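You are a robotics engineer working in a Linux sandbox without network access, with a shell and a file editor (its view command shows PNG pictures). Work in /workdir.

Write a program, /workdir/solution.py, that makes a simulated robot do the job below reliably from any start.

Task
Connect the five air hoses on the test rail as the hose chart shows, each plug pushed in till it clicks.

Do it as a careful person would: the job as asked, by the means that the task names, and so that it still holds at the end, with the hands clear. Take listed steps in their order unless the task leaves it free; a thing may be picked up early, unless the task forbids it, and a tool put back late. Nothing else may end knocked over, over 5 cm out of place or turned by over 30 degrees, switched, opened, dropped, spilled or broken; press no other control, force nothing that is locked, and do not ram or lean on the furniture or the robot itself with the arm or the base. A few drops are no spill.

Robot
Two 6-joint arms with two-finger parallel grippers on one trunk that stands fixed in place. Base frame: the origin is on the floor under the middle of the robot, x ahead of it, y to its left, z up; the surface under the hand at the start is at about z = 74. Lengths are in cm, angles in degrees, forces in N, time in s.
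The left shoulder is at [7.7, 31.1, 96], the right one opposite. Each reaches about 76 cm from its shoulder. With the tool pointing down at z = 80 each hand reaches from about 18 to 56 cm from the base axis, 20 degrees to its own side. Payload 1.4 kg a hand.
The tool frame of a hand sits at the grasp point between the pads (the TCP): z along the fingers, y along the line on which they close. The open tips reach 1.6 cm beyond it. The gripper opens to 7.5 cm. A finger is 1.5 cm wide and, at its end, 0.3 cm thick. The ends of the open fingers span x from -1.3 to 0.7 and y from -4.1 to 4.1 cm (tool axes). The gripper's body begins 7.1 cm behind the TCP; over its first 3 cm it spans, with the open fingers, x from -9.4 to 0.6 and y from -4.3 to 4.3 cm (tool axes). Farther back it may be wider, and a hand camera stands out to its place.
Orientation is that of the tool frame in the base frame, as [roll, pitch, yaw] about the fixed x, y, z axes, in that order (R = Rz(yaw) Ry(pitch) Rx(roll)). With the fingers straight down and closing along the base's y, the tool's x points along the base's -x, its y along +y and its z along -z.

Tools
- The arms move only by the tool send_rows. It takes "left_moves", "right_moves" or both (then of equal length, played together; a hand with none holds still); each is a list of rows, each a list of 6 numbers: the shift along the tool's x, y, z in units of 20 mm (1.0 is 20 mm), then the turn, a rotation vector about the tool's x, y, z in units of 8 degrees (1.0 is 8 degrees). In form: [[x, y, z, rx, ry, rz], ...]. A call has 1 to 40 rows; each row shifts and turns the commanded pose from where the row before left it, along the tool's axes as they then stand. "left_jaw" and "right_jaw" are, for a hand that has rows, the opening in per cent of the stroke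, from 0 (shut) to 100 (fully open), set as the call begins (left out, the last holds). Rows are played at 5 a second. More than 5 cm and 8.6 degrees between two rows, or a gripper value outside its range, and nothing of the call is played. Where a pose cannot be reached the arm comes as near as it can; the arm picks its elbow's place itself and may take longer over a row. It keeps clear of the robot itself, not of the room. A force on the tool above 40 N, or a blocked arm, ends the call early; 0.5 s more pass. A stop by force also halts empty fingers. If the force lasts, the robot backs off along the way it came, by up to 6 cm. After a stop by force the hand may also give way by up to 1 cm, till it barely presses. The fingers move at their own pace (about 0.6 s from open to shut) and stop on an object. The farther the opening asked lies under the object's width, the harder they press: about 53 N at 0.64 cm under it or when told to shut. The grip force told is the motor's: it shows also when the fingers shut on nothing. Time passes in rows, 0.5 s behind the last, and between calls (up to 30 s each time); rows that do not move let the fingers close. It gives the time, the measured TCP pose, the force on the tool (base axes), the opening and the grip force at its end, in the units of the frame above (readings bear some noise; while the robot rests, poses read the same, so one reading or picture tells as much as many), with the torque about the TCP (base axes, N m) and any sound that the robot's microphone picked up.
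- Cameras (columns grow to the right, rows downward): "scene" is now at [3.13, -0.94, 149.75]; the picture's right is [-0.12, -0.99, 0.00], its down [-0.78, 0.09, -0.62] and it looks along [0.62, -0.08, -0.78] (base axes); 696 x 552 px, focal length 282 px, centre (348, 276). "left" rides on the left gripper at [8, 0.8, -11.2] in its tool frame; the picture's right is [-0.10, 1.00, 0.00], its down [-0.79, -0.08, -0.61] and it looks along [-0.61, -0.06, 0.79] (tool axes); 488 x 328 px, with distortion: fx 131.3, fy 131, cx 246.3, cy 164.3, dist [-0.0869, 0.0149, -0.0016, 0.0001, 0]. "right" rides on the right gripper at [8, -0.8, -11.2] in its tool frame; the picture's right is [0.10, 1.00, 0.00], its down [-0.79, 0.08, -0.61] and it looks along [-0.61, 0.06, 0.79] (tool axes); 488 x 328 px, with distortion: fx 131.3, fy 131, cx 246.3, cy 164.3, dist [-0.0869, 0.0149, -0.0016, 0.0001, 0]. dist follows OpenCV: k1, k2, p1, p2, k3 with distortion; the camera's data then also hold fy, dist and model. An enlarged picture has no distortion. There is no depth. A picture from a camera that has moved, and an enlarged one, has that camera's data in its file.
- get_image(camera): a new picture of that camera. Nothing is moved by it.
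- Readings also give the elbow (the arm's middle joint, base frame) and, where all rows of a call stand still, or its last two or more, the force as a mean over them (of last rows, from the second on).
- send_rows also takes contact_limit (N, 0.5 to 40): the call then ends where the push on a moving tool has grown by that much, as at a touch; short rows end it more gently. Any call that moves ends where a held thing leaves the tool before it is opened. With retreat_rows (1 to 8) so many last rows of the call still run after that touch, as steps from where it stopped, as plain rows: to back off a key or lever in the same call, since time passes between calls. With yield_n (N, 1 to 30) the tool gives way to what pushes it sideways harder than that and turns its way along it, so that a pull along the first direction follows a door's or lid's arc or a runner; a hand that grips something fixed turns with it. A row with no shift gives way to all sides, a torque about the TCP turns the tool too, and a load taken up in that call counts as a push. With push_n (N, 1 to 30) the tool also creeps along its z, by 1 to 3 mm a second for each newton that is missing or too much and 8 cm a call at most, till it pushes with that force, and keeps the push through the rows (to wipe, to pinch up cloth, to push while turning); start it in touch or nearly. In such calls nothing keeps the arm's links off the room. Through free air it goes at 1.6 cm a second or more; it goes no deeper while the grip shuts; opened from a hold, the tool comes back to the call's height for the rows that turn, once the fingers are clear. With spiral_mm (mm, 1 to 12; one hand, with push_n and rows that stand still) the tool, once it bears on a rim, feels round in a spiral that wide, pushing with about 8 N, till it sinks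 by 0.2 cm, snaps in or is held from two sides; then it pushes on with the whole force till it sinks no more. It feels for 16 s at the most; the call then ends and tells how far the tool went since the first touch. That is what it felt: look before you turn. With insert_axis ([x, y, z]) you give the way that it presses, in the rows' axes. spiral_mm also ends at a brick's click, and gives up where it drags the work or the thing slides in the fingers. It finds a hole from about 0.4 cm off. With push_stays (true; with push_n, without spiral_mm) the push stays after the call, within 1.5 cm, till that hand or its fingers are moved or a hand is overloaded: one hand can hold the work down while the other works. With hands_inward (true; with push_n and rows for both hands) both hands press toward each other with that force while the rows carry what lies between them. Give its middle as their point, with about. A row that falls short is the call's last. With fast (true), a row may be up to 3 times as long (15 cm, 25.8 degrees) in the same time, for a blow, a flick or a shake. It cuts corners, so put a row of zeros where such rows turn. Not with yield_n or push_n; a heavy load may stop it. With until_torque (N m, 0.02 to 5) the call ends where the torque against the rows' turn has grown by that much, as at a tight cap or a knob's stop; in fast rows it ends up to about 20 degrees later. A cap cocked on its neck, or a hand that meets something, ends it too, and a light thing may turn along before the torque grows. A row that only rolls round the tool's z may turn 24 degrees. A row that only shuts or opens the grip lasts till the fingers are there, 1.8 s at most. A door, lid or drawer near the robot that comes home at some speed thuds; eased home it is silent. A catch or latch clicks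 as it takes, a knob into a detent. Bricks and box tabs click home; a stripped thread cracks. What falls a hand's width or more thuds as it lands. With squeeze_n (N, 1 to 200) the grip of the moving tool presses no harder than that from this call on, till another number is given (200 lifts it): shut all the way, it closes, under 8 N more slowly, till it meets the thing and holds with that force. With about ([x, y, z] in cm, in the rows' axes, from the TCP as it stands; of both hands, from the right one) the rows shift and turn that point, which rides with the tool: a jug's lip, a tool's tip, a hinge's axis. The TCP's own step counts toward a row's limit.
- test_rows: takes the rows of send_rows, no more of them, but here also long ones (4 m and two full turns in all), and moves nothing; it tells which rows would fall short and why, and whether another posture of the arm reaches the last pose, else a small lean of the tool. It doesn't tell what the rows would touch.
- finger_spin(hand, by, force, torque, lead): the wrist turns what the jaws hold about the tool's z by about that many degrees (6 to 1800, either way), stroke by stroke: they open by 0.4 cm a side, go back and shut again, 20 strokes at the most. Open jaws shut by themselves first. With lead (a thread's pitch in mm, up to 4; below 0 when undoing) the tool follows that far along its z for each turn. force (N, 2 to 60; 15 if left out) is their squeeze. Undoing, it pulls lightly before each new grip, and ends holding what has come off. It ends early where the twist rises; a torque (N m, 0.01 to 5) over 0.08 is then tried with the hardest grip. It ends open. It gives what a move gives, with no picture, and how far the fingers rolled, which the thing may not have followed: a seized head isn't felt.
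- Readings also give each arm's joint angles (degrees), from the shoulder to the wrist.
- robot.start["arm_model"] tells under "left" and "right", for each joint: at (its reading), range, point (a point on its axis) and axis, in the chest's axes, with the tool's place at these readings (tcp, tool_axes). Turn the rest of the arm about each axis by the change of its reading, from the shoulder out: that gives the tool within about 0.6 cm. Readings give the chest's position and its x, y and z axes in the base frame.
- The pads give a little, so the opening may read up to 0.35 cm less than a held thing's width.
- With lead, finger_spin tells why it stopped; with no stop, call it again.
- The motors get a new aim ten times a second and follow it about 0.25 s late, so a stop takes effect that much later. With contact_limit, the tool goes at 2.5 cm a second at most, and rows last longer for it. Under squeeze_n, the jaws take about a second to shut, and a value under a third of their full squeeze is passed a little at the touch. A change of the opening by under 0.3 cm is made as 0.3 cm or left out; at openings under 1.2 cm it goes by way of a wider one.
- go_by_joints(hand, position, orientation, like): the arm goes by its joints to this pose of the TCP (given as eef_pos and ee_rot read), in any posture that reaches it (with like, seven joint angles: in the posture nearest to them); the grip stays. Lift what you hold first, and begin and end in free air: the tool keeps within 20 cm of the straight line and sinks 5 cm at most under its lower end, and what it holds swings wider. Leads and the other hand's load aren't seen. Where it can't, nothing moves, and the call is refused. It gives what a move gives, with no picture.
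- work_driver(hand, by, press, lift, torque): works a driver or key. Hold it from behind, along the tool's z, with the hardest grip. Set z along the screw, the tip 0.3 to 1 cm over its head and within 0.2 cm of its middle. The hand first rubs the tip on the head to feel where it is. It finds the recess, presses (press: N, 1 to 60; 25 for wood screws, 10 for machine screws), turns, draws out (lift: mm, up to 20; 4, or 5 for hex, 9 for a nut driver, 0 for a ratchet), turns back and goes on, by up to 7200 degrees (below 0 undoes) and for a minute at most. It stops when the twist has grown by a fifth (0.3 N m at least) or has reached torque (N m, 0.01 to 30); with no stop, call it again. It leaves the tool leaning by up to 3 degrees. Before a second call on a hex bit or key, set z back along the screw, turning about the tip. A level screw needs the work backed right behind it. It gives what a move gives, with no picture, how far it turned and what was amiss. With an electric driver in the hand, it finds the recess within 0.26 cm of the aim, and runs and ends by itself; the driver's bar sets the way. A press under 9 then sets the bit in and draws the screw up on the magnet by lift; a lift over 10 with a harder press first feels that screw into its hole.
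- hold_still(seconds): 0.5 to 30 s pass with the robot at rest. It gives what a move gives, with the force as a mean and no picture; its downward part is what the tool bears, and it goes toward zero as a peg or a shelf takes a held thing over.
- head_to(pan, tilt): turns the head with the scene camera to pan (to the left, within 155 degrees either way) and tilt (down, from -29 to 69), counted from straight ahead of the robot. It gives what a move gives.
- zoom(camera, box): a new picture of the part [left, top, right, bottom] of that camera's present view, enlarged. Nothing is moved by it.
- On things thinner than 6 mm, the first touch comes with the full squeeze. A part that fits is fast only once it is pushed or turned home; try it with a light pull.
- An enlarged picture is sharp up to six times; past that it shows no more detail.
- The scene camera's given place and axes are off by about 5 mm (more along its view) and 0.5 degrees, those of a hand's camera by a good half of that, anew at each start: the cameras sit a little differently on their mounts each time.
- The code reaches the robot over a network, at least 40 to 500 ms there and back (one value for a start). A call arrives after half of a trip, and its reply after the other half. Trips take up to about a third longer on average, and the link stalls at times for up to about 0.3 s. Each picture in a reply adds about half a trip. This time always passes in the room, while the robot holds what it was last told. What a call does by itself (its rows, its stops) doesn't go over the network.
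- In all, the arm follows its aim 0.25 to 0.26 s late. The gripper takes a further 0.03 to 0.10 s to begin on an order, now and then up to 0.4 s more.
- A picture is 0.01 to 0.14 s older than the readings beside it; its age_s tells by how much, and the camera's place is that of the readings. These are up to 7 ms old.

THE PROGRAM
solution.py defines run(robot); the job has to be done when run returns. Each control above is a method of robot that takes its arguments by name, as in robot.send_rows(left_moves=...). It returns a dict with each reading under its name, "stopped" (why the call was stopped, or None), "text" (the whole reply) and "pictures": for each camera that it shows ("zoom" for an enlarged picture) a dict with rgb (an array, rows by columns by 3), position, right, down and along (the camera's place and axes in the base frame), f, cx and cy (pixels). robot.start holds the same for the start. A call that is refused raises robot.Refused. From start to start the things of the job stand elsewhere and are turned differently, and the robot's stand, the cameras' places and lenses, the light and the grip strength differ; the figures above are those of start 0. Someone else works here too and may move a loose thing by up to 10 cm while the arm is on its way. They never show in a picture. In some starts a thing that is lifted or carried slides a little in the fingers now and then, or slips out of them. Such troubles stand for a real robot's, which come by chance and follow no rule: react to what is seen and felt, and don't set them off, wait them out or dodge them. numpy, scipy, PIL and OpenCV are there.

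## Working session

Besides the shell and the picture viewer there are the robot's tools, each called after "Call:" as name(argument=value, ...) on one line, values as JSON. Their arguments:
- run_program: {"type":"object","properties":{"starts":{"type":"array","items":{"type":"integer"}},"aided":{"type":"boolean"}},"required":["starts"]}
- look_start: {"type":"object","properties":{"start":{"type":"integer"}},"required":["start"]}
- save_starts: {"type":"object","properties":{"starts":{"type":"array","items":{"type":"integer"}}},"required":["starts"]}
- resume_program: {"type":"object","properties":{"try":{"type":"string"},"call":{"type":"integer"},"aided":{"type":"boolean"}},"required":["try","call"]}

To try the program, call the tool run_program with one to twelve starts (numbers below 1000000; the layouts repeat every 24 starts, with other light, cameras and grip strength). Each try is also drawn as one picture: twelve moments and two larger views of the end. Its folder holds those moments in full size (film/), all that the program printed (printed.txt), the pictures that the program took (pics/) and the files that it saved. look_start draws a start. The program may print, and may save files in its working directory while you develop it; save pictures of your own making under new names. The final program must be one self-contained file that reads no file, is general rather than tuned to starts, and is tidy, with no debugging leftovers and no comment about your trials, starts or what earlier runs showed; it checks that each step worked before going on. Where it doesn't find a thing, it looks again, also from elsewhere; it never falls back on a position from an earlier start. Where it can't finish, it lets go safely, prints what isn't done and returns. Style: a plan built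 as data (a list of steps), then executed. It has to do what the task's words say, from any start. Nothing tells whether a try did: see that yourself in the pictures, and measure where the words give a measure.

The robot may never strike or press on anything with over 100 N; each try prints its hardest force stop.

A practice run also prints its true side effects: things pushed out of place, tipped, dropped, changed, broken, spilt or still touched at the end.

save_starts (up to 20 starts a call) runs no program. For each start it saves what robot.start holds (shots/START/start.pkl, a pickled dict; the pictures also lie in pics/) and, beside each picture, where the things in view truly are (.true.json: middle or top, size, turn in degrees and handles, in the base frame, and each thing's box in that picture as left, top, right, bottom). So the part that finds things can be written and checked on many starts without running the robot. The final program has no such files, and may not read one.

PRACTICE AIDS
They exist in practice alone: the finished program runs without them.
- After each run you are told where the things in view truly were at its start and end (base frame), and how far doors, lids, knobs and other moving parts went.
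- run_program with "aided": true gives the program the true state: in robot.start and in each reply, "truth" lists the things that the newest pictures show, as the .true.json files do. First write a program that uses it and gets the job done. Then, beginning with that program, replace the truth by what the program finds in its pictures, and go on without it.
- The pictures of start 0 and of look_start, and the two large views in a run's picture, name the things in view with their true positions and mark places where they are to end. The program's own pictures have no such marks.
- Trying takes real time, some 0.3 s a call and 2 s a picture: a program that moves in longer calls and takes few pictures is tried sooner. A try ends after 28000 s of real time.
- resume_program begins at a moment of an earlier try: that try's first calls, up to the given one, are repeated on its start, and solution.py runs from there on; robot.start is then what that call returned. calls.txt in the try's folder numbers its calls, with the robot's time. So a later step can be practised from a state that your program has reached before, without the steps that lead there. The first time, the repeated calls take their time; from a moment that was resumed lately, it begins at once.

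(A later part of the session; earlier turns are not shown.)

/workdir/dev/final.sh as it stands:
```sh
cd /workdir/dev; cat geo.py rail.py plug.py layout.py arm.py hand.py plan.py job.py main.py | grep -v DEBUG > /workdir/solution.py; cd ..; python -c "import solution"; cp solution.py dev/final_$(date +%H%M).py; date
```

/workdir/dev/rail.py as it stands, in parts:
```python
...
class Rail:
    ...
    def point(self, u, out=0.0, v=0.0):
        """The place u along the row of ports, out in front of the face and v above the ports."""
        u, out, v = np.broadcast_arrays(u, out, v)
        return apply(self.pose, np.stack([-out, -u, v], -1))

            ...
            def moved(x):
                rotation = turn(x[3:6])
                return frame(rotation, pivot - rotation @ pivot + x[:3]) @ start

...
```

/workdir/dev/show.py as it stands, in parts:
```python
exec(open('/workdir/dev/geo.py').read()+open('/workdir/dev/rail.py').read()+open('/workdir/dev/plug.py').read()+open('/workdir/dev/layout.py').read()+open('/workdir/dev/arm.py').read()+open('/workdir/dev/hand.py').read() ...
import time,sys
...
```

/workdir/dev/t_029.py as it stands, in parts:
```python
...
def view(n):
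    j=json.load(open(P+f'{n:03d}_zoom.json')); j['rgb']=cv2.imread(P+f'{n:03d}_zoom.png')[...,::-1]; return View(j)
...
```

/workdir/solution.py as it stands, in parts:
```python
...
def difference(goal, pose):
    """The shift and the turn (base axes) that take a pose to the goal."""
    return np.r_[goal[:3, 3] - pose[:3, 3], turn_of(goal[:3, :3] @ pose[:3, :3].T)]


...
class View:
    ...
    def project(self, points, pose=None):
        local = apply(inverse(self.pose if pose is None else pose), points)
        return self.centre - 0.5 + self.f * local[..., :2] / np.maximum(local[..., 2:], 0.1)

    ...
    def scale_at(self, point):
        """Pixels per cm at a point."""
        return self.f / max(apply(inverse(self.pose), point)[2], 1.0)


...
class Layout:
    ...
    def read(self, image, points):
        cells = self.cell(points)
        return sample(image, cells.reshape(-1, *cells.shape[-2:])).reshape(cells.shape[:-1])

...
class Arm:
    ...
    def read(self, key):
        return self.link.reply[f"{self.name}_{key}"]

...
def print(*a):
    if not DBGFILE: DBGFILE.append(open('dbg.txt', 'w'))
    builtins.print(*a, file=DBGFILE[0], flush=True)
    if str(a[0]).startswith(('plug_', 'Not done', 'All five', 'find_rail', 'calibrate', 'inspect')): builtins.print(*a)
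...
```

```bash
cd /workdir && bash dev/final.sh && wc solution.py && grep -n -i -E "debug|truth|open\(|pickle|start [0-9]|run [0-9]|trial|#" solution.py | head -20; awk '{ if (length($0)>130) print FILENAME": "FNR": "length($0) }' solution.py; python3 -m pyflakes solution.py 2>&1 | head; sed -n 1,40p solution.py
```

```text
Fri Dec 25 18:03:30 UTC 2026
 1716 10394 87880 solution.py
332:                trial, (skew, stretch) = moved(x), self.warp + x[6:] * self.warp_doubt
333:                seen = view.project(self.point(u + skew * v, 0.0, v + stretch * v), trial) - pixels
334:                return np.r_[seen.ravel() / (0.025 * view.scale_at(pivot)), difference(trial, guess)[3:] / np.radians(3.0), x[6:]]
1347:    # Looking
1423:    # Moving hoses
1507:    # Plugging in
python3.13: No module named pyflakes
"""Connects the five air hoses on the test rail as the hose chart shows.

The head's camera finds the rail and the hoses. A hose that lies out of reach is first laid down where a hand can
grip its plug. The hand's camera then steers the pin to the port by the print on the rail, and the plug is rocked in
until it clicks. Lengths are in cm, headings and tilts in degrees, joint angles in radians.
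"""
import re
from collections import namedtuple
from contextlib import suppress
from itertools import cycle, product

import numpy as np
import cv2
from scipy.optimize import least_squares
from scipy.spatial.transform import Rotation

UP = np.array([0.0, 0.0, 1.0])


def unit(v):
    v = np.asarray(v, float)
    return v / np.linalg.norm(v, axis=-1, keepdims=True)


def turn(vector):
    """Rotation matrix of a rotation vector (radians)."""
    return cv2.Rodrigues(np.asarray(vector, float))[0]


def turn_of(matrix):
    """Rotation vector (radians) of a rotation matrix."""
    sine = 0.5 * np.array([matrix[2, 1] - matrix[1, 2], matrix[0, 2] - matrix[2, 0], matrix[1, 0] - matrix[0, 1]])
    size = np.linalg.norm(sine) + 1e-12
    return sine / size * np.arctan2(size, 0.5 * (np.trace(matrix) - 1.0))


def frame(rotation, position):
    pose = np.eye(4)
    pose[:3, :3], pose[:3, 3] = rotation, position
    return pose
```

```bash
cd /workdir && sed -n 300,350p solution.py; python3 - <<'E'
import ast,re
s=open('/workdir/solution.py').read()
t=ast.parse(s)
names=set()
for n in ast.walk(t):
    if isinstance(n,(ast.FunctionDef,ast.ClassDef)): names.add(n.name)
for n in t.body:
    if isinstance(n,ast.Assign):
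        for x in ast.walk(n.targets[0]):
            if isinstance(x,ast.Name): names.add(x.id)
    if isinstance(n,(ast.Import,ast.ImportFrom)):
        for a in n.names: names.add(a.asname or a.name)
print([n for n in names if len(re.findall(r'\b'+n+r'\b',s))<2])
E
```

```text
                window = image[top:bottom + 2 * pad, left:right + 2 * pad]
                maps.append((cell, cv2.matchTemplate(window, patch, cv2.TM_CCOEFF_NORMED)))
        return maps, pad

    def locate_camera(self, view, guess, reach):
        """The true pose of a camera that sees the face, from a guess that is off by up to reach (cm) there, or None.

        The patches come from a steep view, which skews and stretches them a little. That warp is learnt as well.
        """
        pose = guess
        maps, pad = self.match_maps(view, pose, reach)
        if len(maps) < 6:
            return None
        votes = sum(cv2.dilate(np.clip(scores - 0.55, 0, None) ** 2, np.ones((5, 5))) for _, scores in maps)
        du, dv = (peak_of(cv2.GaussianBlur(votes, (0, 0), 2.0))[1] - pad) / FACE_RES
        pose = shifted(pose, self.point(0.0) - self.point(du, 0.0, -dv))
        for window, least in ((0.5, 0.78), (0.3, 0.82), (0.2, 0.85)):
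            maps, pad = self.match_maps(view, pose, window)
            peaks = [(cell, *peak_of(scores)) for cell, scores in maps]
            cells = [(cell, cell + place - pad) for cell, score, place in peaks
                     if score > least and np.abs(place - pad).max() < pad]
            if len(cells) < 6:
                return None
            (u, u_seen), (v, v_seen) = (np.array(cells) * [1, -1] / FACE_RES + [FACE_U[0], FACE_V[1]]).T
            pixels = view.project(self.point(u_seen, 0.0, v_seen), pose)
            pivot, start = self.point(u.mean(), 0.0, v.mean()), pose

            def moved(x):
                rotation = turn(x[3:6])
                return frame(rotation, pivot - rotation @ pivot + x[:3]) @ start

            def misses(x):
                trial, (skew, stretch) = moved(x), self.warp + x[6:] * self.warp_doubt
                seen = view.project(self.point(u + skew * v, 0.0, v + stretch * v), trial) - pixels
                return np.r_[seen.ravel() / (0.025 * view.scale_at(pivot)), difference(trial, guess)[3:] / np.radians(3.0), x[6:]]

            fit = least_squares(misses, np.zeros(8), loss="cauchy", f_scale=1.5)
            pose = moved(fit.x)
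        if (np.linalg.norm(fit.fun[:-5].reshape(-1, 2), axis=1) < 3.0).sum() < 6:
            return None
        self.warp += fit.x[6:] * self.warp_doubt
        self.warp_doubt *= np.clip(np.diag(np.linalg.pinv(fit.jac.T @ fit.jac))[6:], 0.02, 1.0) ** 0.5
        return pose


PLUG_LENGTH = 4.3
BODY_RADIUS, HOSE_RADIUS = 0.85, 0.3
BODY_MIDDLE, BODY_END = 1.3, 2.3
HEX_END, HEX_APOTHEM = 3.1, 0.74
BODY_PROFILE = ((0.0, 0.48), (0.4, BODY_RADIUS), (BODY_END, BODY_RADIUS))
HUES = {"red": (0.62, 0.2, 0.18), "yellow": (0.48, 0.4, 0.12), "green": (0.22, 0.5, 0.28),
[]
```

```bash
cd /workdir && python3 - <<'E'
s=open('dev/rail.py').read()
s=s.replace('''                trial, (skew, stretch) = moved(x), self.warp + x[6:] * self.warp_doubt
                seen = view.project(self.point(u + skew * v, 0.0, v + stretch * v), trial) - pixels
                return np.r_[seen.ravel() / (0.025 * view.scale_at(pivot)), difference(trial, guess)[3:] / np.radians(3.0), x[6:]]
''','''                camera, (skew, stretch) = moved(x), self.warp + x[6:] * self.warp_doubt
                seen = view.project(self.point(u + skew * v, 0.0, v + stretch * v), camera) - pixels
                turned = difference(camera, guess)[3:]
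                return np.r_[seen.ravel() / (0.025 * view.scale_at(pivot)), turned / np.radians(3.0), x[6:]]
''')
open('dev/rail.py','w').write(s)
E
bash dev/final.sh; grep -c DEBUG solution.py; md5sum solution.py
```

```text
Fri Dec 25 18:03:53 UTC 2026
0
fd163cfa52189b148560d9e4e5cc717e  solution.py
```

Call:
run_program(starts=[120,121,122,123,124,125,126,127,128,129,130,131])

```text
start 120: the program ran to its end; ended at 1010 s after 460 calls; force stops 0; side effects: none; picture: runs/055_start120/film.png
truly, at the start (base frame, cm): red air hose middle [43.7, -42.5, 74.5]; red plug middle [41.1, -33.5, 74.8], turned -8.0 degrees; red plug middle [48.7, -34.5, 74.8], turned -8.0 degrees; yellow air hose middle [65.2, 35.3, 74.5]; yellow plug middle [68.6, 26.6, 74.8], turned 178.0 degrees; yellow plug middle [61.0, 26.9, 74.8], turned 178.0 degrees; green air hose middle [47.0, 39.6, 74.5]; green plug middle [47.7, 30.2, 74.8], turned 161.0 degrees; green plug middle [40.5, 32.7, 74.8], turned 161.0 degrees; white air hose middle [59.7, -42.1, 74.5]; white plug middle [58.7, -32.7, 74.8], turned -17.0 degrees; blue air hose middle [38.2, 11.0, 74.5]; blue plug middle [46.8, 14.7, 74.8], turned -91.0 degrees; blue plug middle [46.7, 7.1, 74.8], turned -91.0 degrees
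truly, at the end (base frame, cm): red air hose middle [39.7, 16.4, 77.4]; red plug middle [48.2, 21.3, 78.5], turned -90.0 degrees; red plug middle [48.1, 11.3, 78.5], turned -90.0 degrees; yellow air hose middle [39.7, 12.1, 77.6]; yellow plug middle [48.1, 17.1, 78.5], turned -90.0 degrees; yellow plug middle [48.1, 7.1, 78.5], turned -90.0 degrees; green air hose middle [40.0, -4.4, 77.8]; green plug middle [48.1, 2.8, 78.4], turned -90.0 degrees; green plug middle [48.1, -11.3, 78.5], turned -91.0 degrees; white air hose middle [40.0, -8.5, 77.8]; white plug middle [48.1, -1.3, 78.5], turned -90.0 degrees; white plug middle [48.1, -15.5, 78.5], turned -91.0 degrees; blue air hose middle [40.3, -13.4, 77.7]; blue plug middle [48.1, -5.5, 78.5], turned -89.0 degrees; blue plug middle [48.1, -21.3, 78.5], turned -91.0 degrees
All five hoses are connected.

start 121: the program ran to its end; ended at 1060 s after 491 calls; force stops 0; side effects: none; picture: runs/055_start121/film.png
truly, at the start (base frame, cm): red air hose middle [68.0, -25.5, 74.5]; red plug middle [60.2, -20.1, 74.8], turned 32.0 degrees; red plug middle [66.7, -16.2, 74.8], turned 32.0 degrees; yellow air hose middle [63.6, 34.6, 74.5]; yellow plug middle [67.9, 26.2, 74.8], turned -177.0 degrees; yellow plug middle [60.3, 25.7, 74.8], turned -176.0 degrees; green air hose middle [47.7, 37.9, 74.5]; green plug middle [55.1, 31.9, 74.8], turned -152.0 degrees; green plug middle [48.3, 28.4, 74.8], turned -152.0 degrees; white air hose middle [70.9, -36.8, 74.5]; white plug middle [69.3, -27.5, 74.9], turned -14.0 degrees; white plug middle [76.7, -29.4, 74.8], turned -14.0 degrees; blue air hose middle [32.8, -1.2, 74.5]; blue plug middle [40.7, 3.9, 74.8], turned -82.0 degrees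; blue plug middle [41.8, -3.6, 74.8], turned -82.0 degrees
truly, at the end (base frame, cm): red air hose middle [39.7, 16.2, 78.0]; red plug middle [48.2, 21.3, 78.5], turned -90.0 degrees; red plug middle [48.2, 11.3, 78.5], turned -90.0 degrees; yellow air hose middle [39.7, 12.2, 78.4]; yellow plug middle [48.2, 17.1, 78.5], turned -90.0 degrees; yellow plug middle [48.2, 7.1, 78.5], turned -90.0 degrees; green air hose middle [40.0, -4.2, 78.1]; green plug middle [48.1, 2.9, 78.5], turned -90.0 degrees; green plug middle [48.1, -11.3, 78.5], turned -91.0 degrees; white air hose middle [40.1, -8.4, 77.9]; white plug middle [48.1, -1.3, 78.5], turned -90.0 degrees; white plug middle [48.1, -15.5, 78.5], turned -90.0 degrees; blue air hose middle [40.3, -13.4, 77.6]; blue plug middle [48.1, -5.5, 78.5], turned -89.0 degrees; blue plug middle [48.1, -21.3, 78.5], turned -91.0 degrees
plug_first red UP A: the fingers did not close on it
All five hoses are connected.

start 122: the program ran to its end; ended at 887 s after 431 calls; force stops 0; side effects: none; picture: runs/055_start122/film.png
truly, at the start (base frame, cm): red air hose middle [50.0, -29.7, 74.5]; red plug middle [45.2, -21.6, 74.8], turned 7.0 degrees; red plug middle [52.7, -20.7, 74.8], turned 7.0 degrees; yellow air hose middle [66.5, 48.8, 74.5]; yellow plug middle [66.8, 39.4, 74.8], turned 158.0 degrees; yellow plug middle [59.8, 42.2, 74.8], turned 158.0 degrees; green air hose middle [33.3, 40.1, 74.5]; green plug middle [41.1, 34.9, 74.8], turned -148.0 degrees; green plug middle [34.7, 30.8, 74.8], turned -148.0 degrees; white air hose middle [64.7, -22.9, 74.5]; white plug middle [70.2, -15.2, 74.8], turned -12.0 degrees; blue air hose middle [31.6, 5.4, 74.5]; blue plug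 middle [39.1, 11.2, 74.8], turned -77.0 degrees; blue plug middle [40.8, 3.8, 74.8], turned -77.0 degrees
truly, at the end (base frame, cm): red air hose middle [39.7, 26.3, 77.8]; red plug middle [48.2, 31.3, 78.5], turned -90.0 degrees; red plug middle [48.2, 21.3, 78.5], turned -90.0 degrees; yellow air hose middle [39.7, 22.2, 78.2]; yellow plug middle [48.2, 27.1, 78.5], turned -90.0 degrees; yellow plug middle [48.2, 17.1, 78.5], turned -90.0 degrees; green air hose middle [40.0, 5.7, 77.8]; green plug middle [48.1, 12.9, 78.5], turned -89.0 degrees; green plug middle [48.1, -1.3, 78.5], turned -91.0 degrees; white air hose middle [40.0, 1.4, 77.7]; white plug middle [48.1, 8.6, 78.5], turned -89.0 degrees; white plug middle [48.1, -5.5, 78.5], turned -91.0 degrees; blue air hose middle [40.3, -3.4, 77.6]; blue plug middle [48.1, 4.5, 78.5], turned -89.0 degrees; blue plug middle [48.1, -11.3, 78.5], turned -91.0 degrees
All five hoses are connected.

start 123: the program ran to its end; ended at 909 s after 442 calls; force stops 0; side effects: none; picture: runs/055_start123/film.png
truly, at the start (base frame, cm): red air hose middle [43.9, -29.7, 74.5]; red plug middle [37.7, -22.6, 74.8], turned 17.0 degrees; red plug middle [45.0, -20.4, 74.8], turned 17.0 degrees; yellow air hose middle [75.5, 38.0, 74.5]; yellow plug middle [77.2, 28.7, 74.8], turned 166.0 degrees; yellow plug middle [69.8, 30.6, 74.8], turned 166.0 degrees; green air hose middle [52.4, 38.9, 74.5]; green plug middle [52.2, 29.5, 74.8], turned 155.0 degrees; green plug middle [45.3, 32.7, 74.8], turned 156.0 degrees; white air hose middle [55.8, -37.7, 74.5]; white plug middle [49.6, -30.6, 74.8], turned 17.0 degrees; white plug middle [56.9, -28.3, 74.8], turned 18.0 degrees;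 blue air hose middle [34.0, 0.9, 74.5]; blue plug middle [43.4, 1.2, 74.8], turned -112.0 degrees; blue plug middle [40.6, -5.8, 74.8], turned -112.0 degrees
truly, at the end (base frame, cm): red air hose middle [39.7, 16.4, 77.7]; red plug middle [48.1, 21.3, 78.5], turned -90.0 degrees; red plug middle [48.1, 11.3, 78.5], turned -90.0 degrees; yellow air hose middle [39.7, 12.2, 77.8]; yellow plug middle [48.1, 17.1, 78.5], turned -90.0 degrees; yellow plug middle [48.1, 7.1, 78.5], turned -90.0 degrees; green air hose middle [40.0, -4.3, 77.9]; green plug middle [48.1, 2.9, 78.5], turned -90.0 degrees; green plug middle [48.1, -11.3, 78.5], turned -90.0 degrees; white air hose middle [40.0, -8.5, 77.7]; white plug middle [48.1, -1.3, 78.5], turned -89.0 degrees; white plug middle [48.1, -15.5, 78.5], turned -91.0 degrees; blue air hose middle [40.3, -13.4, 77.5]; blue plug middle [48.1, -5.5, 78.5], turned -89.0 degrees; blue plug middle [48.1, -21.3, 78.5], turned -91.0 degrees
All five hoses are connected.

start 124: the program ran to its end; ended at 919 s after 456 calls; force stops 0; side effects: none; picture: runs/055_start124/film.png
truly, at the start (base frame, cm): red air hose middle [35.7, -25.9, 74.5]; red plug middle [33.8, -16.7, 74.8], turned -12.0 degrees; red plug middle [41.2, -18.3, 74.8], turned -12.0 degrees; yellow air hose middle [69.6, 42.0, 74.5]; yellow plug middle [63.5, 34.9, 74.8], turned 163.0 degrees; green air hose middle [41.1, 39.9, 74.5]; green plug middle [47.7, 33.3, 74.8], turned -159.0 degrees; green plug middle [40.6, 30.5, 74.8], turned -159.0 degrees; white air hose middle [60.9, -38.3, 74.5]; white plug middle [56.1, -30.2, 74.8], turned 7.0 degrees; white plug middle [63.6, -29.2, 74.8], turned 7.0 degrees; blue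 air hose middle [32.9, -7.1, 74.5]; blue plug middle [39.5, -0.3, 74.8], turned -68.0 degrees; blue plug middle [42.3, -7.4, 74.8], turned -68.0 degrees
truly, at the end (base frame, cm): red air hose middle [39.7, 16.4, 77.7]; red plug middle [48.2, 21.3, 78.5], turned -90.0 degrees; red plug middle [48.1, 11.3, 78.5], turned -90.0 degrees; yellow air hose middle [39.7, 12.1, 77.8]; yellow plug middle [48.2, 17.1, 78.5], turned -90.0 degrees; yellow plug middle [48.1, 7.1, 78.5], turned -90.0 degrees; green air hose middle [40.0, -4.3, 78.0]; green plug middle [48.1, 2.9, 78.5], turned -89.0 degrees; green plug middle [48.1, -11.3, 78.5], turned -91.0 degrees; white air hose middle [40.0, -8.6, 77.8]; white plug middle [48.1, -1.4, 78.5], turned -89.0 degrees; white plug middle [48.1, -15.5, 78.5], turned -91.0 degrees; blue air hose middle [40.3, -13.4, 77.7]; blue plug middle [48.1, -5.6, 78.5], turned -89.0 degrees; blue plug middle [48.1, -21.3, 78.5], turned -91.0 degrees
All five hoses are connected.

start 125: the program ran to its end; ended at 968 s after 468 calls; force stops 0; side effects: none; picture: runs/055_start125/film.png
truly, at the start (base frame, cm): red air hose middle [46.1, -26.6, 74.8]; red plug middle [38.6, -21.2, 74.8], turned 33.0 degrees; red plug middle [45.0, -17.1, 74.8], turned 33.0 degrees; yellow air hose middle [60.5, 35.6, 74.5]; yellow plug middle [68.2, 30.3, 74.8], turned -149.0 degrees; yellow plug middle [61.7, 26.3, 74.8], turned -149.0 degrees; green air hose middle [56.4, 42.6, 74.7]; green plug middle [54.1, 33.7, 74.9], turned 142.0 degrees; green plug middle [48.5, 37.6, 74.8], turned 146.0 degrees; white air hose middle [62.2, -40.4, 74.5]; white plug middle [60.0, -31.3, 74.8], turned -10.0 degrees; white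 plug middle [67.5, -32.6, 74.8], turned -10.0 degrees; blue air hose middle [32.5, 9.6, 74.5]; blue plug middle [41.8, 8.1, 74.8], turned -124.0 degrees; blue plug middle [37.6, 1.8, 74.8], turned -124.0 degrees
truly, at the end (base frame, cm): red air hose middle [39.7, 16.6, 77.6]; red plug middle [48.1, 21.3, 78.5], turned -90.0 degrees; red plug middle [48.1, 11.3, 78.5], turned -90.0 degrees; yellow air hose middle [39.7, 12.1, 77.7]; yellow plug middle [48.1, 17.1, 78.5], turned -90.0 degrees; yellow plug middle [48.1, 7.1, 78.5], turned -90.0 degrees; green air hose middle [40.0, -4.3, 77.9]; green plug middle [48.1, 2.9, 78.5], turned -89.0 degrees; green plug middle [48.1, -11.3, 78.5], turned -91.0 degrees; white air hose middle [40.0, -8.5, 77.7]; white plug middle [48.1, -1.3, 78.5], turned -89.0 degrees; white plug middle [48.1, -15.5, 78.5], turned -91.0 degrees; blue air hose middle [40.3, -13.2, 77.6]; blue plug middle [48.1, -5.6, 78.5], turned -88.0 degrees; blue plug middle [48.1, -21.2, 78.5], turned -92.0 degrees
All five hoses are connected.

start 126: the program ran to its end; ended at 951 s after 478 calls; force stops 0; side effects: none; picture: runs/055_start126/film.png
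truly, at the start (base frame, cm): red air hose middle [36.1, -41.2, 74.5]; red plug middle [36.0, -31.8, 74.8], turned -23.0 degrees; red plug middle [43.0, -34.9, 74.8], turned -23.0 degrees; yellow air hose middle [65.8, 37.7, 74.5]; yellow plug middle [72.4, 31.0, 74.8], turned -160.0 degrees; yellow plug middle [65.3, 28.3, 74.8], turned -160.0 degrees; green air hose middle [37.0, 26.7, 74.5]; green plug middle [43.4, 19.8, 74.8], turned -160.0 degrees; green plug middle [36.2, 17.3, 74.8], turned -160.0 degrees; white air hose middle [64.8, -43.7, 74.5]; white plug middle [61.0, -35.1, 74.8], turned 1.0 degrees; blue air hose middle [37.8, 2.2, 74.5]; blue plug middle [46.6, 5.4, 74.8], turned -95.0 degrees; blue plug middle [46.0, -2.2, 74.8], turned -94.0 degrees
truly, at the end (base frame, cm): red air hose middle [39.7, 16.3, 77.7]; red plug middle [48.1, 21.3, 78.5], turned -90.0 degrees; red plug middle [48.1, 11.3, 78.5], turned -90.0 degrees; yellow air hose middle [39.7, 12.2, 77.8]; yellow plug middle [48.1, 17.1, 78.5], turned -90.0 degrees; yellow plug middle [48.2, 7.1, 78.5], turned -90.0 degrees; green air hose middle [40.0, -4.4, 78.2]; green plug middle [48.1, 2.9, 78.5], turned -89.0 degrees; green plug middle [48.1, -11.3, 78.5], turned -91.0 degrees; white air hose middle [40.0, -8.5, 77.9]; white plug middle [48.1, -1.3, 78.5], turned -90.0 degrees; white plug middle [48.1, -15.5, 78.5], turned -91.0 degrees; blue air hose middle [40.3, -13.4, 77.7]; blue plug middle [48.1, -5.6, 78.5], turned -89.0 degrees; blue plug middle [48.1, -21.3, 78.5], turned -91.0 degrees
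plug_second white OUT D: the plug sits badly in the fingers
All five hoses are connected.

start 127: the program ran to its end; ended at 1007 s after 439 calls; force stops 0; side effects: none; picture: runs/055_start127/film.png
truly, at the start (base frame, cm): red air hose middle [44.2, -42.0, 74.5]; red plug middle [39.0, -34.1, 74.8], turned 10.0 degrees; red plug middle [46.5, -32.8, 74.8], turned 10.0 degrees; yellow air hose middle [67.1, 29.8, 74.5]; yellow plug middle [73.4, 22.8, 74.8], turned -162.0 degrees; green air hose middle [40.0, 40.6, 74.5]; green plug middle [43.8, 32.0, 74.8], turned 180.0 degrees; green plug middle [36.2, 32.0, 74.8], turned 180.0 degrees; white air hose middle [70.9, -39.4, 74.5]; white plug middle [64.3, -32.8, 74.8], turned 21.0 degrees; white plug middle [71.3, -30.0, 74.8], turned 21.0 degrees; blue air hose middle [34.6, -0.5, 74.5]; blue plug middle [44.1, -0.8, 74.8], turned -117.0 degrees; blue plug middle [40.7, -7.6, 74.8], turned -116.0 degrees
truly, at the end (base frame, cm): red air hose middle [39.7, 16.4, 77.7]; red plug middle [48.2, 21.3, 78.5], turned -90.0 degrees; red plug middle [48.2, 11.3, 78.5], turned -90.0 degrees; yellow air hose middle [39.7, 12.1, 77.8]; yellow plug middle [48.2, 17.1, 78.5], turned -90.0 degrees; yellow plug middle [48.1, 7.1, 78.5], turned -89.0 degrees; green air hose middle [40.0, -4.3, 77.8]; green plug middle [48.2, 2.9, 78.5], turned -90.0 degrees; green plug middle [48.1, -11.3, 78.5], turned -90.0 degrees; white air hose middle [40.0, -8.5, 77.7]; white plug middle [48.1, -1.3, 78.5], turned -89.0 degrees; white plug middle [48.1, -15.5, 78.5], turned -91.0 degrees; blue air hose middle [40.3, -13.4, 77.4]; blue plug middle [48.1, -5.6, 78.5], turned -89.0 degrees;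 blue plug middle [48.1, -21.3, 78.5], turned -92.0 degrees
All five hoses are connected.

start 128: the program ran to its end; ended at 1111 s after 455 calls; force stops 0; side effects: none; picture: runs/055_start128/film.png
truly, at the start (base frame, cm): red air hose middle [37.4, -33.5, 74.5]; red plug middle [34.4, -24.6, 74.8], turned -5.0 degrees; red plug middle [41.9, -25.3, 74.8], turned -5.0 degrees; yellow air hose middle [59.1, 41.7, 74.5]; yellow plug middle [66.4, 35.8, 74.8], turned -153.0 degrees; yellow plug middle [59.6, 32.3, 74.8], turned -153.0 degrees; green air hose middle [50.2, 35.8, 74.5]; green plug middle [48.6, 26.6, 74.8], turned 146.0 degrees; green plug middle [42.2, 30.8, 74.8], turned 146.0 degrees; white air hose middle [63.0, -26.2, 74.5]; white plug middle [69.8, -19.6, 74.8], turned -22.0 degrees; blue air hose middle [36.7, 7.8, 74.5]; blue plug middle [45.3, 11.6, 74.8], turned -90.0 degrees; blue plug middle [45.3, 4.0, 74.8], turned -90.0 degrees
truly, at the end (base frame, cm): red air hose middle [39.7, 16.4, 77.6]; red plug middle [48.2, 21.3, 78.5], turned -90.0 degrees; red plug middle [48.1, 11.3, 78.5], turned -90.0 degrees; yellow air hose middle [39.7, 12.1, 77.8]; yellow plug middle [48.2, 17.1, 78.5], turned -90.0 degrees; yellow plug middle [48.1, 7.1, 78.5], turned -90.0 degrees; green air hose middle [40.0, -4.3, 77.9]; green plug middle [48.1, 2.9, 78.5], turned -89.0 degrees; green plug middle [48.1, -11.3, 78.5], turned -91.0 degrees; white air hose middle [40.0, -8.6, 77.7]; white plug middle [48.1, -1.4, 78.5], turned -89.0 degrees; white plug middle [48.1, -15.5, 78.5], turned -91.0 degrees; blue air hose middle [40.3, -13.4, 77.6]; blue plug middle [48.1, -5.6, 78.5], turned -89.0 degrees; blue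 plug middle [48.1, -21.3, 78.5], turned -91.0 degrees
All five hoses are connected.

start 129: the program ran to its end; ended at 1030 s after 455 calls; force stops 0; side effects: none; picture: runs/055_start129/film.png
truly, at the start (base frame, cm): red air hose middle [45.3, -46.7, 74.5]; red plug middle [42.6, -37.7, 74.8], turned -8.0 degrees; red plug middle [50.2, -38.7, 74.8], turned -7.0 degrees; yellow air hose middle [68.2, 34.2, 74.5]; yellow plug middle [61.8, 27.3, 74.8], turned 161.0 degrees; green air hose middle [55.2, 33.4, 74.5]; green plug middle [52.8, 24.3, 74.8], turned 142.0 degrees; green plug middle [46.9, 29.0, 74.8], turned 142.0 degrees; white air hose middle [70.6, -40.1, 74.5]; white plug middle [71.4, -30.7, 74.8], turned -28.0 degrees; white plug middle [78.1, -34.3, 74.8], turned -28.0 degrees; blue air hose middle [32.9, -6.8, 74.5]; blue plug middle [40.2, -0.8, 74.8], turned -75.0 degrees; blue plug middle [42.2, -8.2, 74.8], turned -75.0 degrees
truly, at the end (base frame, cm): red air hose middle [39.8, 11.4, 77.4]; red plug middle [48.2, 16.3, 78.5], turned -90.0 degrees; red plug middle [48.2, 6.3, 78.5], turned -90.0 degrees; yellow air hose middle [39.7, 7.2, 78.0]; yellow plug middle [48.1, 12.1, 78.5], turned -90.0 degrees; yellow plug middle [48.1, 2.1, 78.5], turned -90.0 degrees; green air hose middle [40.0, -9.3, 77.8]; green plug middle [48.1, -2.1, 78.5], turned -90.0 degrees; green plug middle [48.1, -16.3, 78.5], turned -91.0 degrees; white air hose middle [40.0, -13.6, 77.7]; white plug middle [48.1, -6.4, 78.5], turned -89.0 degrees; white plug middle [48.1, -20.5, 78.5], turned -91.0 degrees; blue air hose middle [40.3, -18.4, 77.6]; blue plug middle [48.1, -10.6, 78.5], turned -89.0 degrees; blue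 plug middle [48.1, -26.3, 78.5], turned -91.0 degrees
All five hoses are connected.

start 130: the program ran to its end; ended at 878 s after 440 calls; force stops 0; side effects: none; picture: runs/055_start130/film.png
truly, at the start (base frame, cm): red air hose middle [53.4, -42.4, 74.5]; red plug middle [47.4, -35.1, 74.8], turned 15.0 degrees; red plug middle [54.8, -33.1, 74.8], turned 15.0 degrees; yellow air hose middle [66.5, 41.8, 74.5]; yellow plug middle [70.6, 33.4, 74.8], turned -178.0 degrees; yellow plug middle [63.0, 33.1, 74.8], turned -177.0 degrees; green air hose middle [44.3, 35.3, 74.5]; green plug middle [52.1, 29.9, 74.8], turned -148.0 degrees; green plug middle [45.6, 25.9, 74.8], turned -148.0 degrees; white air hose middle [69.4, -39.6, 74.5]; white plug middle [64.7, -31.4, 74.8], turned 7.0 degrees; white plug middle [72.2, -30.6, 74.8], turned 7.0 degrees; blue air hose middle [30.7, 4.9, 74.5]; blue plug middle [40.1, 5.7, 74.8], turned -110.0 degrees; blue plug middle [37.5, -1.5, 74.8], turned -110.0 degrees
truly, at the end (base frame, cm): red air hose middle [39.7, 16.3, 77.5]; red plug middle [48.2, 21.3, 78.5], turned -90.0 degrees; red plug middle [48.2, 11.3, 78.5], turned -90.0 degrees; yellow air hose middle [39.7, 12.0, 77.9]; yellow plug middle [48.2, 17.1, 78.5], turned -90.0 degrees; yellow plug middle [48.2, 7.1, 78.5], turned -90.0 degrees; green air hose middle [40.0, -4.4, 77.9]; green plug middle [48.1, 2.8, 78.5], turned -88.0 degrees; green plug middle [48.1, -11.3, 78.5], turned -90.0 degrees; white air hose middle [40.0, -8.6, 77.7]; white plug middle [48.1, -1.4, 78.5], turned -89.0 degrees; white plug middle [48.1, -15.5, 78.5], turned -91.0 degrees; blue air hose middle [40.3, -13.4, 77.6]; blue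 plug middle [48.1, -5.6, 78.5], turned -89.0 degrees; blue plug middle [48.1, -21.3, 78.5], turned -91.0 degrees
All five hoses are connected.

start 131: the program ran to its end; ended at 909 s after 431 calls; force stops 0; side effects: none; picture: runs/055_start131/film.png
truly, at the start (base frame, cm): red air hose middle [34.1, -39.1, 74.5]; red plug middle [35.6, -29.9, 74.8], turned -33.0 degrees; red plug middle [42.0, -34.0, 74.8], turned -33.0 degrees; yellow air hose middle [64.5, 32.8, 74.5]; yellow plug middle [67.2, 23.8, 74.8], turned 173.0 degrees; green air hose middle [46.1, 32.2, 74.5]; green plug middle [44.0, 23.0, 74.8], turned 144.0 degrees; green plug middle [37.9, 27.5, 74.8], turned 144.0 degrees; white air hose middle [62.2, -40.5, 74.5]; white plug middle [58.3, -31.9, 74.8], turned 1.0 degrees; white plug middle [65.9, -31.8, 74.8], turned 1.0 degrees; blue air hose middle [32.6, -4.5, 74.5]; blue plug middle [38.3, 3.0, 74.8], turned -62.0 degrees; blue plug middle [41.9, -3.7, 74.8], turned -62.0 degrees
truly, at the end (base frame, cm): red air hose middle [39.7, 16.4, 77.8]; red plug middle [48.2, 21.3, 78.5], turned -90.0 degrees; red plug middle [48.2, 11.3, 78.5], turned -90.0 degrees; yellow air hose middle [39.7, 12.1, 77.9]; yellow plug middle [48.2, 17.1, 78.5], turned -90.0 degrees; yellow plug middle [48.1, 7.1, 78.5], turned -90.0 degrees; green air hose middle [40.0, -4.4, 78.0]; green plug middle [48.1, 2.8, 78.5], turned -89.0 degrees; green plug middle [48.1, -11.3, 78.5], turned -91.0 degrees; white air hose middle [40.0, -8.5, 77.8]; white plug middle [48.1, -1.3, 78.5], turned -89.0 degrees; white plug middle [48.1, -15.5, 78.5], turned -91.0 degrees; blue air hose middle [40.3, -13.4, 77.7]; blue plug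 middle [48.1, -5.6, 78.5], turned -89.0 degrees; blue plug middle [48.1, -21.3, 78.5], turned -91.0 degrees
All five hoses are connected.
```

View /workdir/runs/055_start126/film.png

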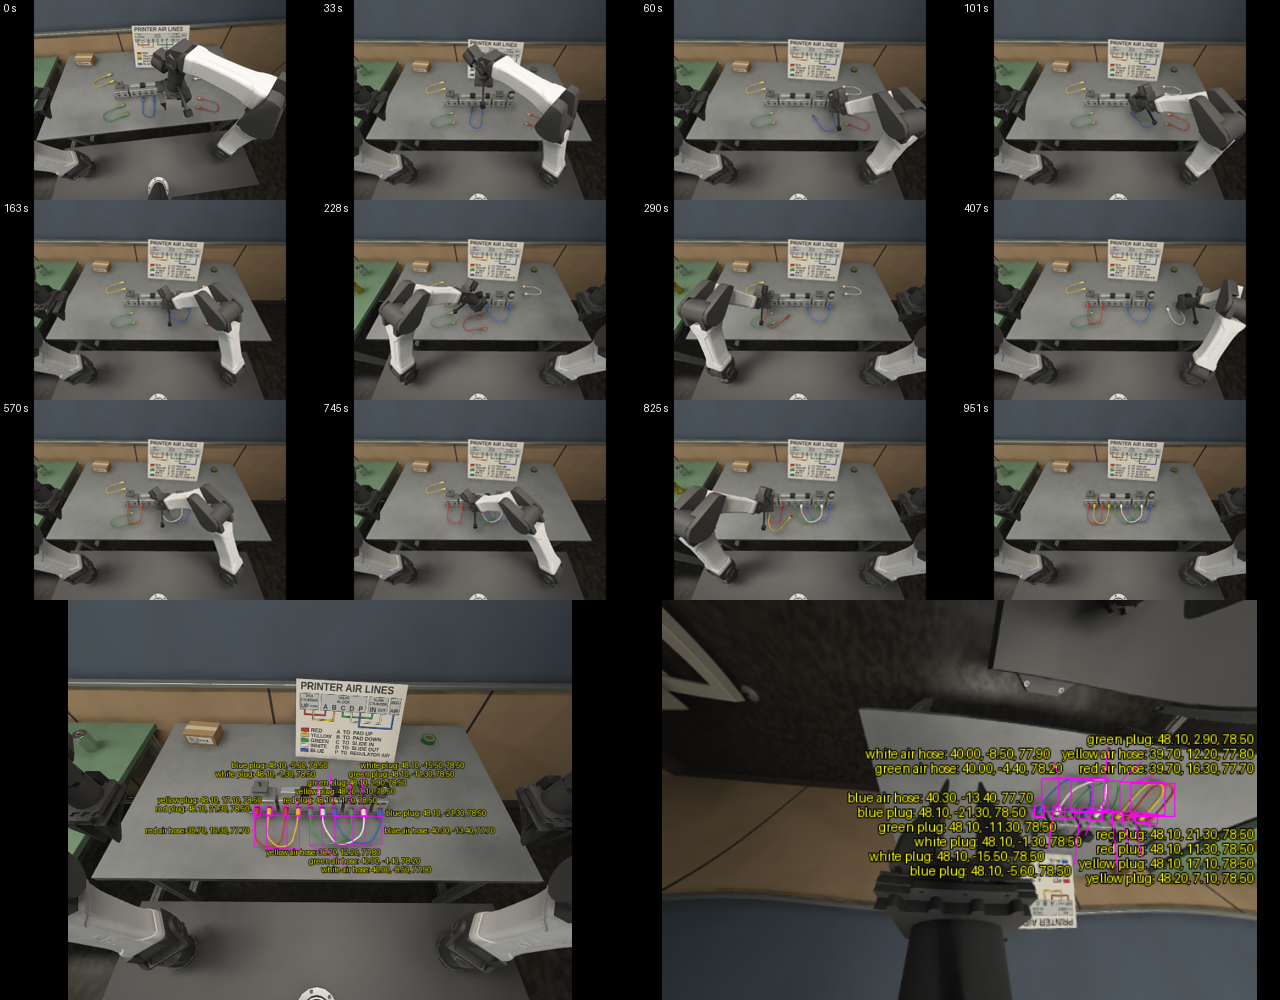

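```bash
cd /workdir; grep -l -i -E "thud|left the tool|leaves the tool" runs/055_*/calls.txt runs/055_*/printed.txt; head -3 runs/055_start121/calls.txt
```

```text
1 0.1 s get_image
2 0.4 s get_image
3 1.8 s head_to
```

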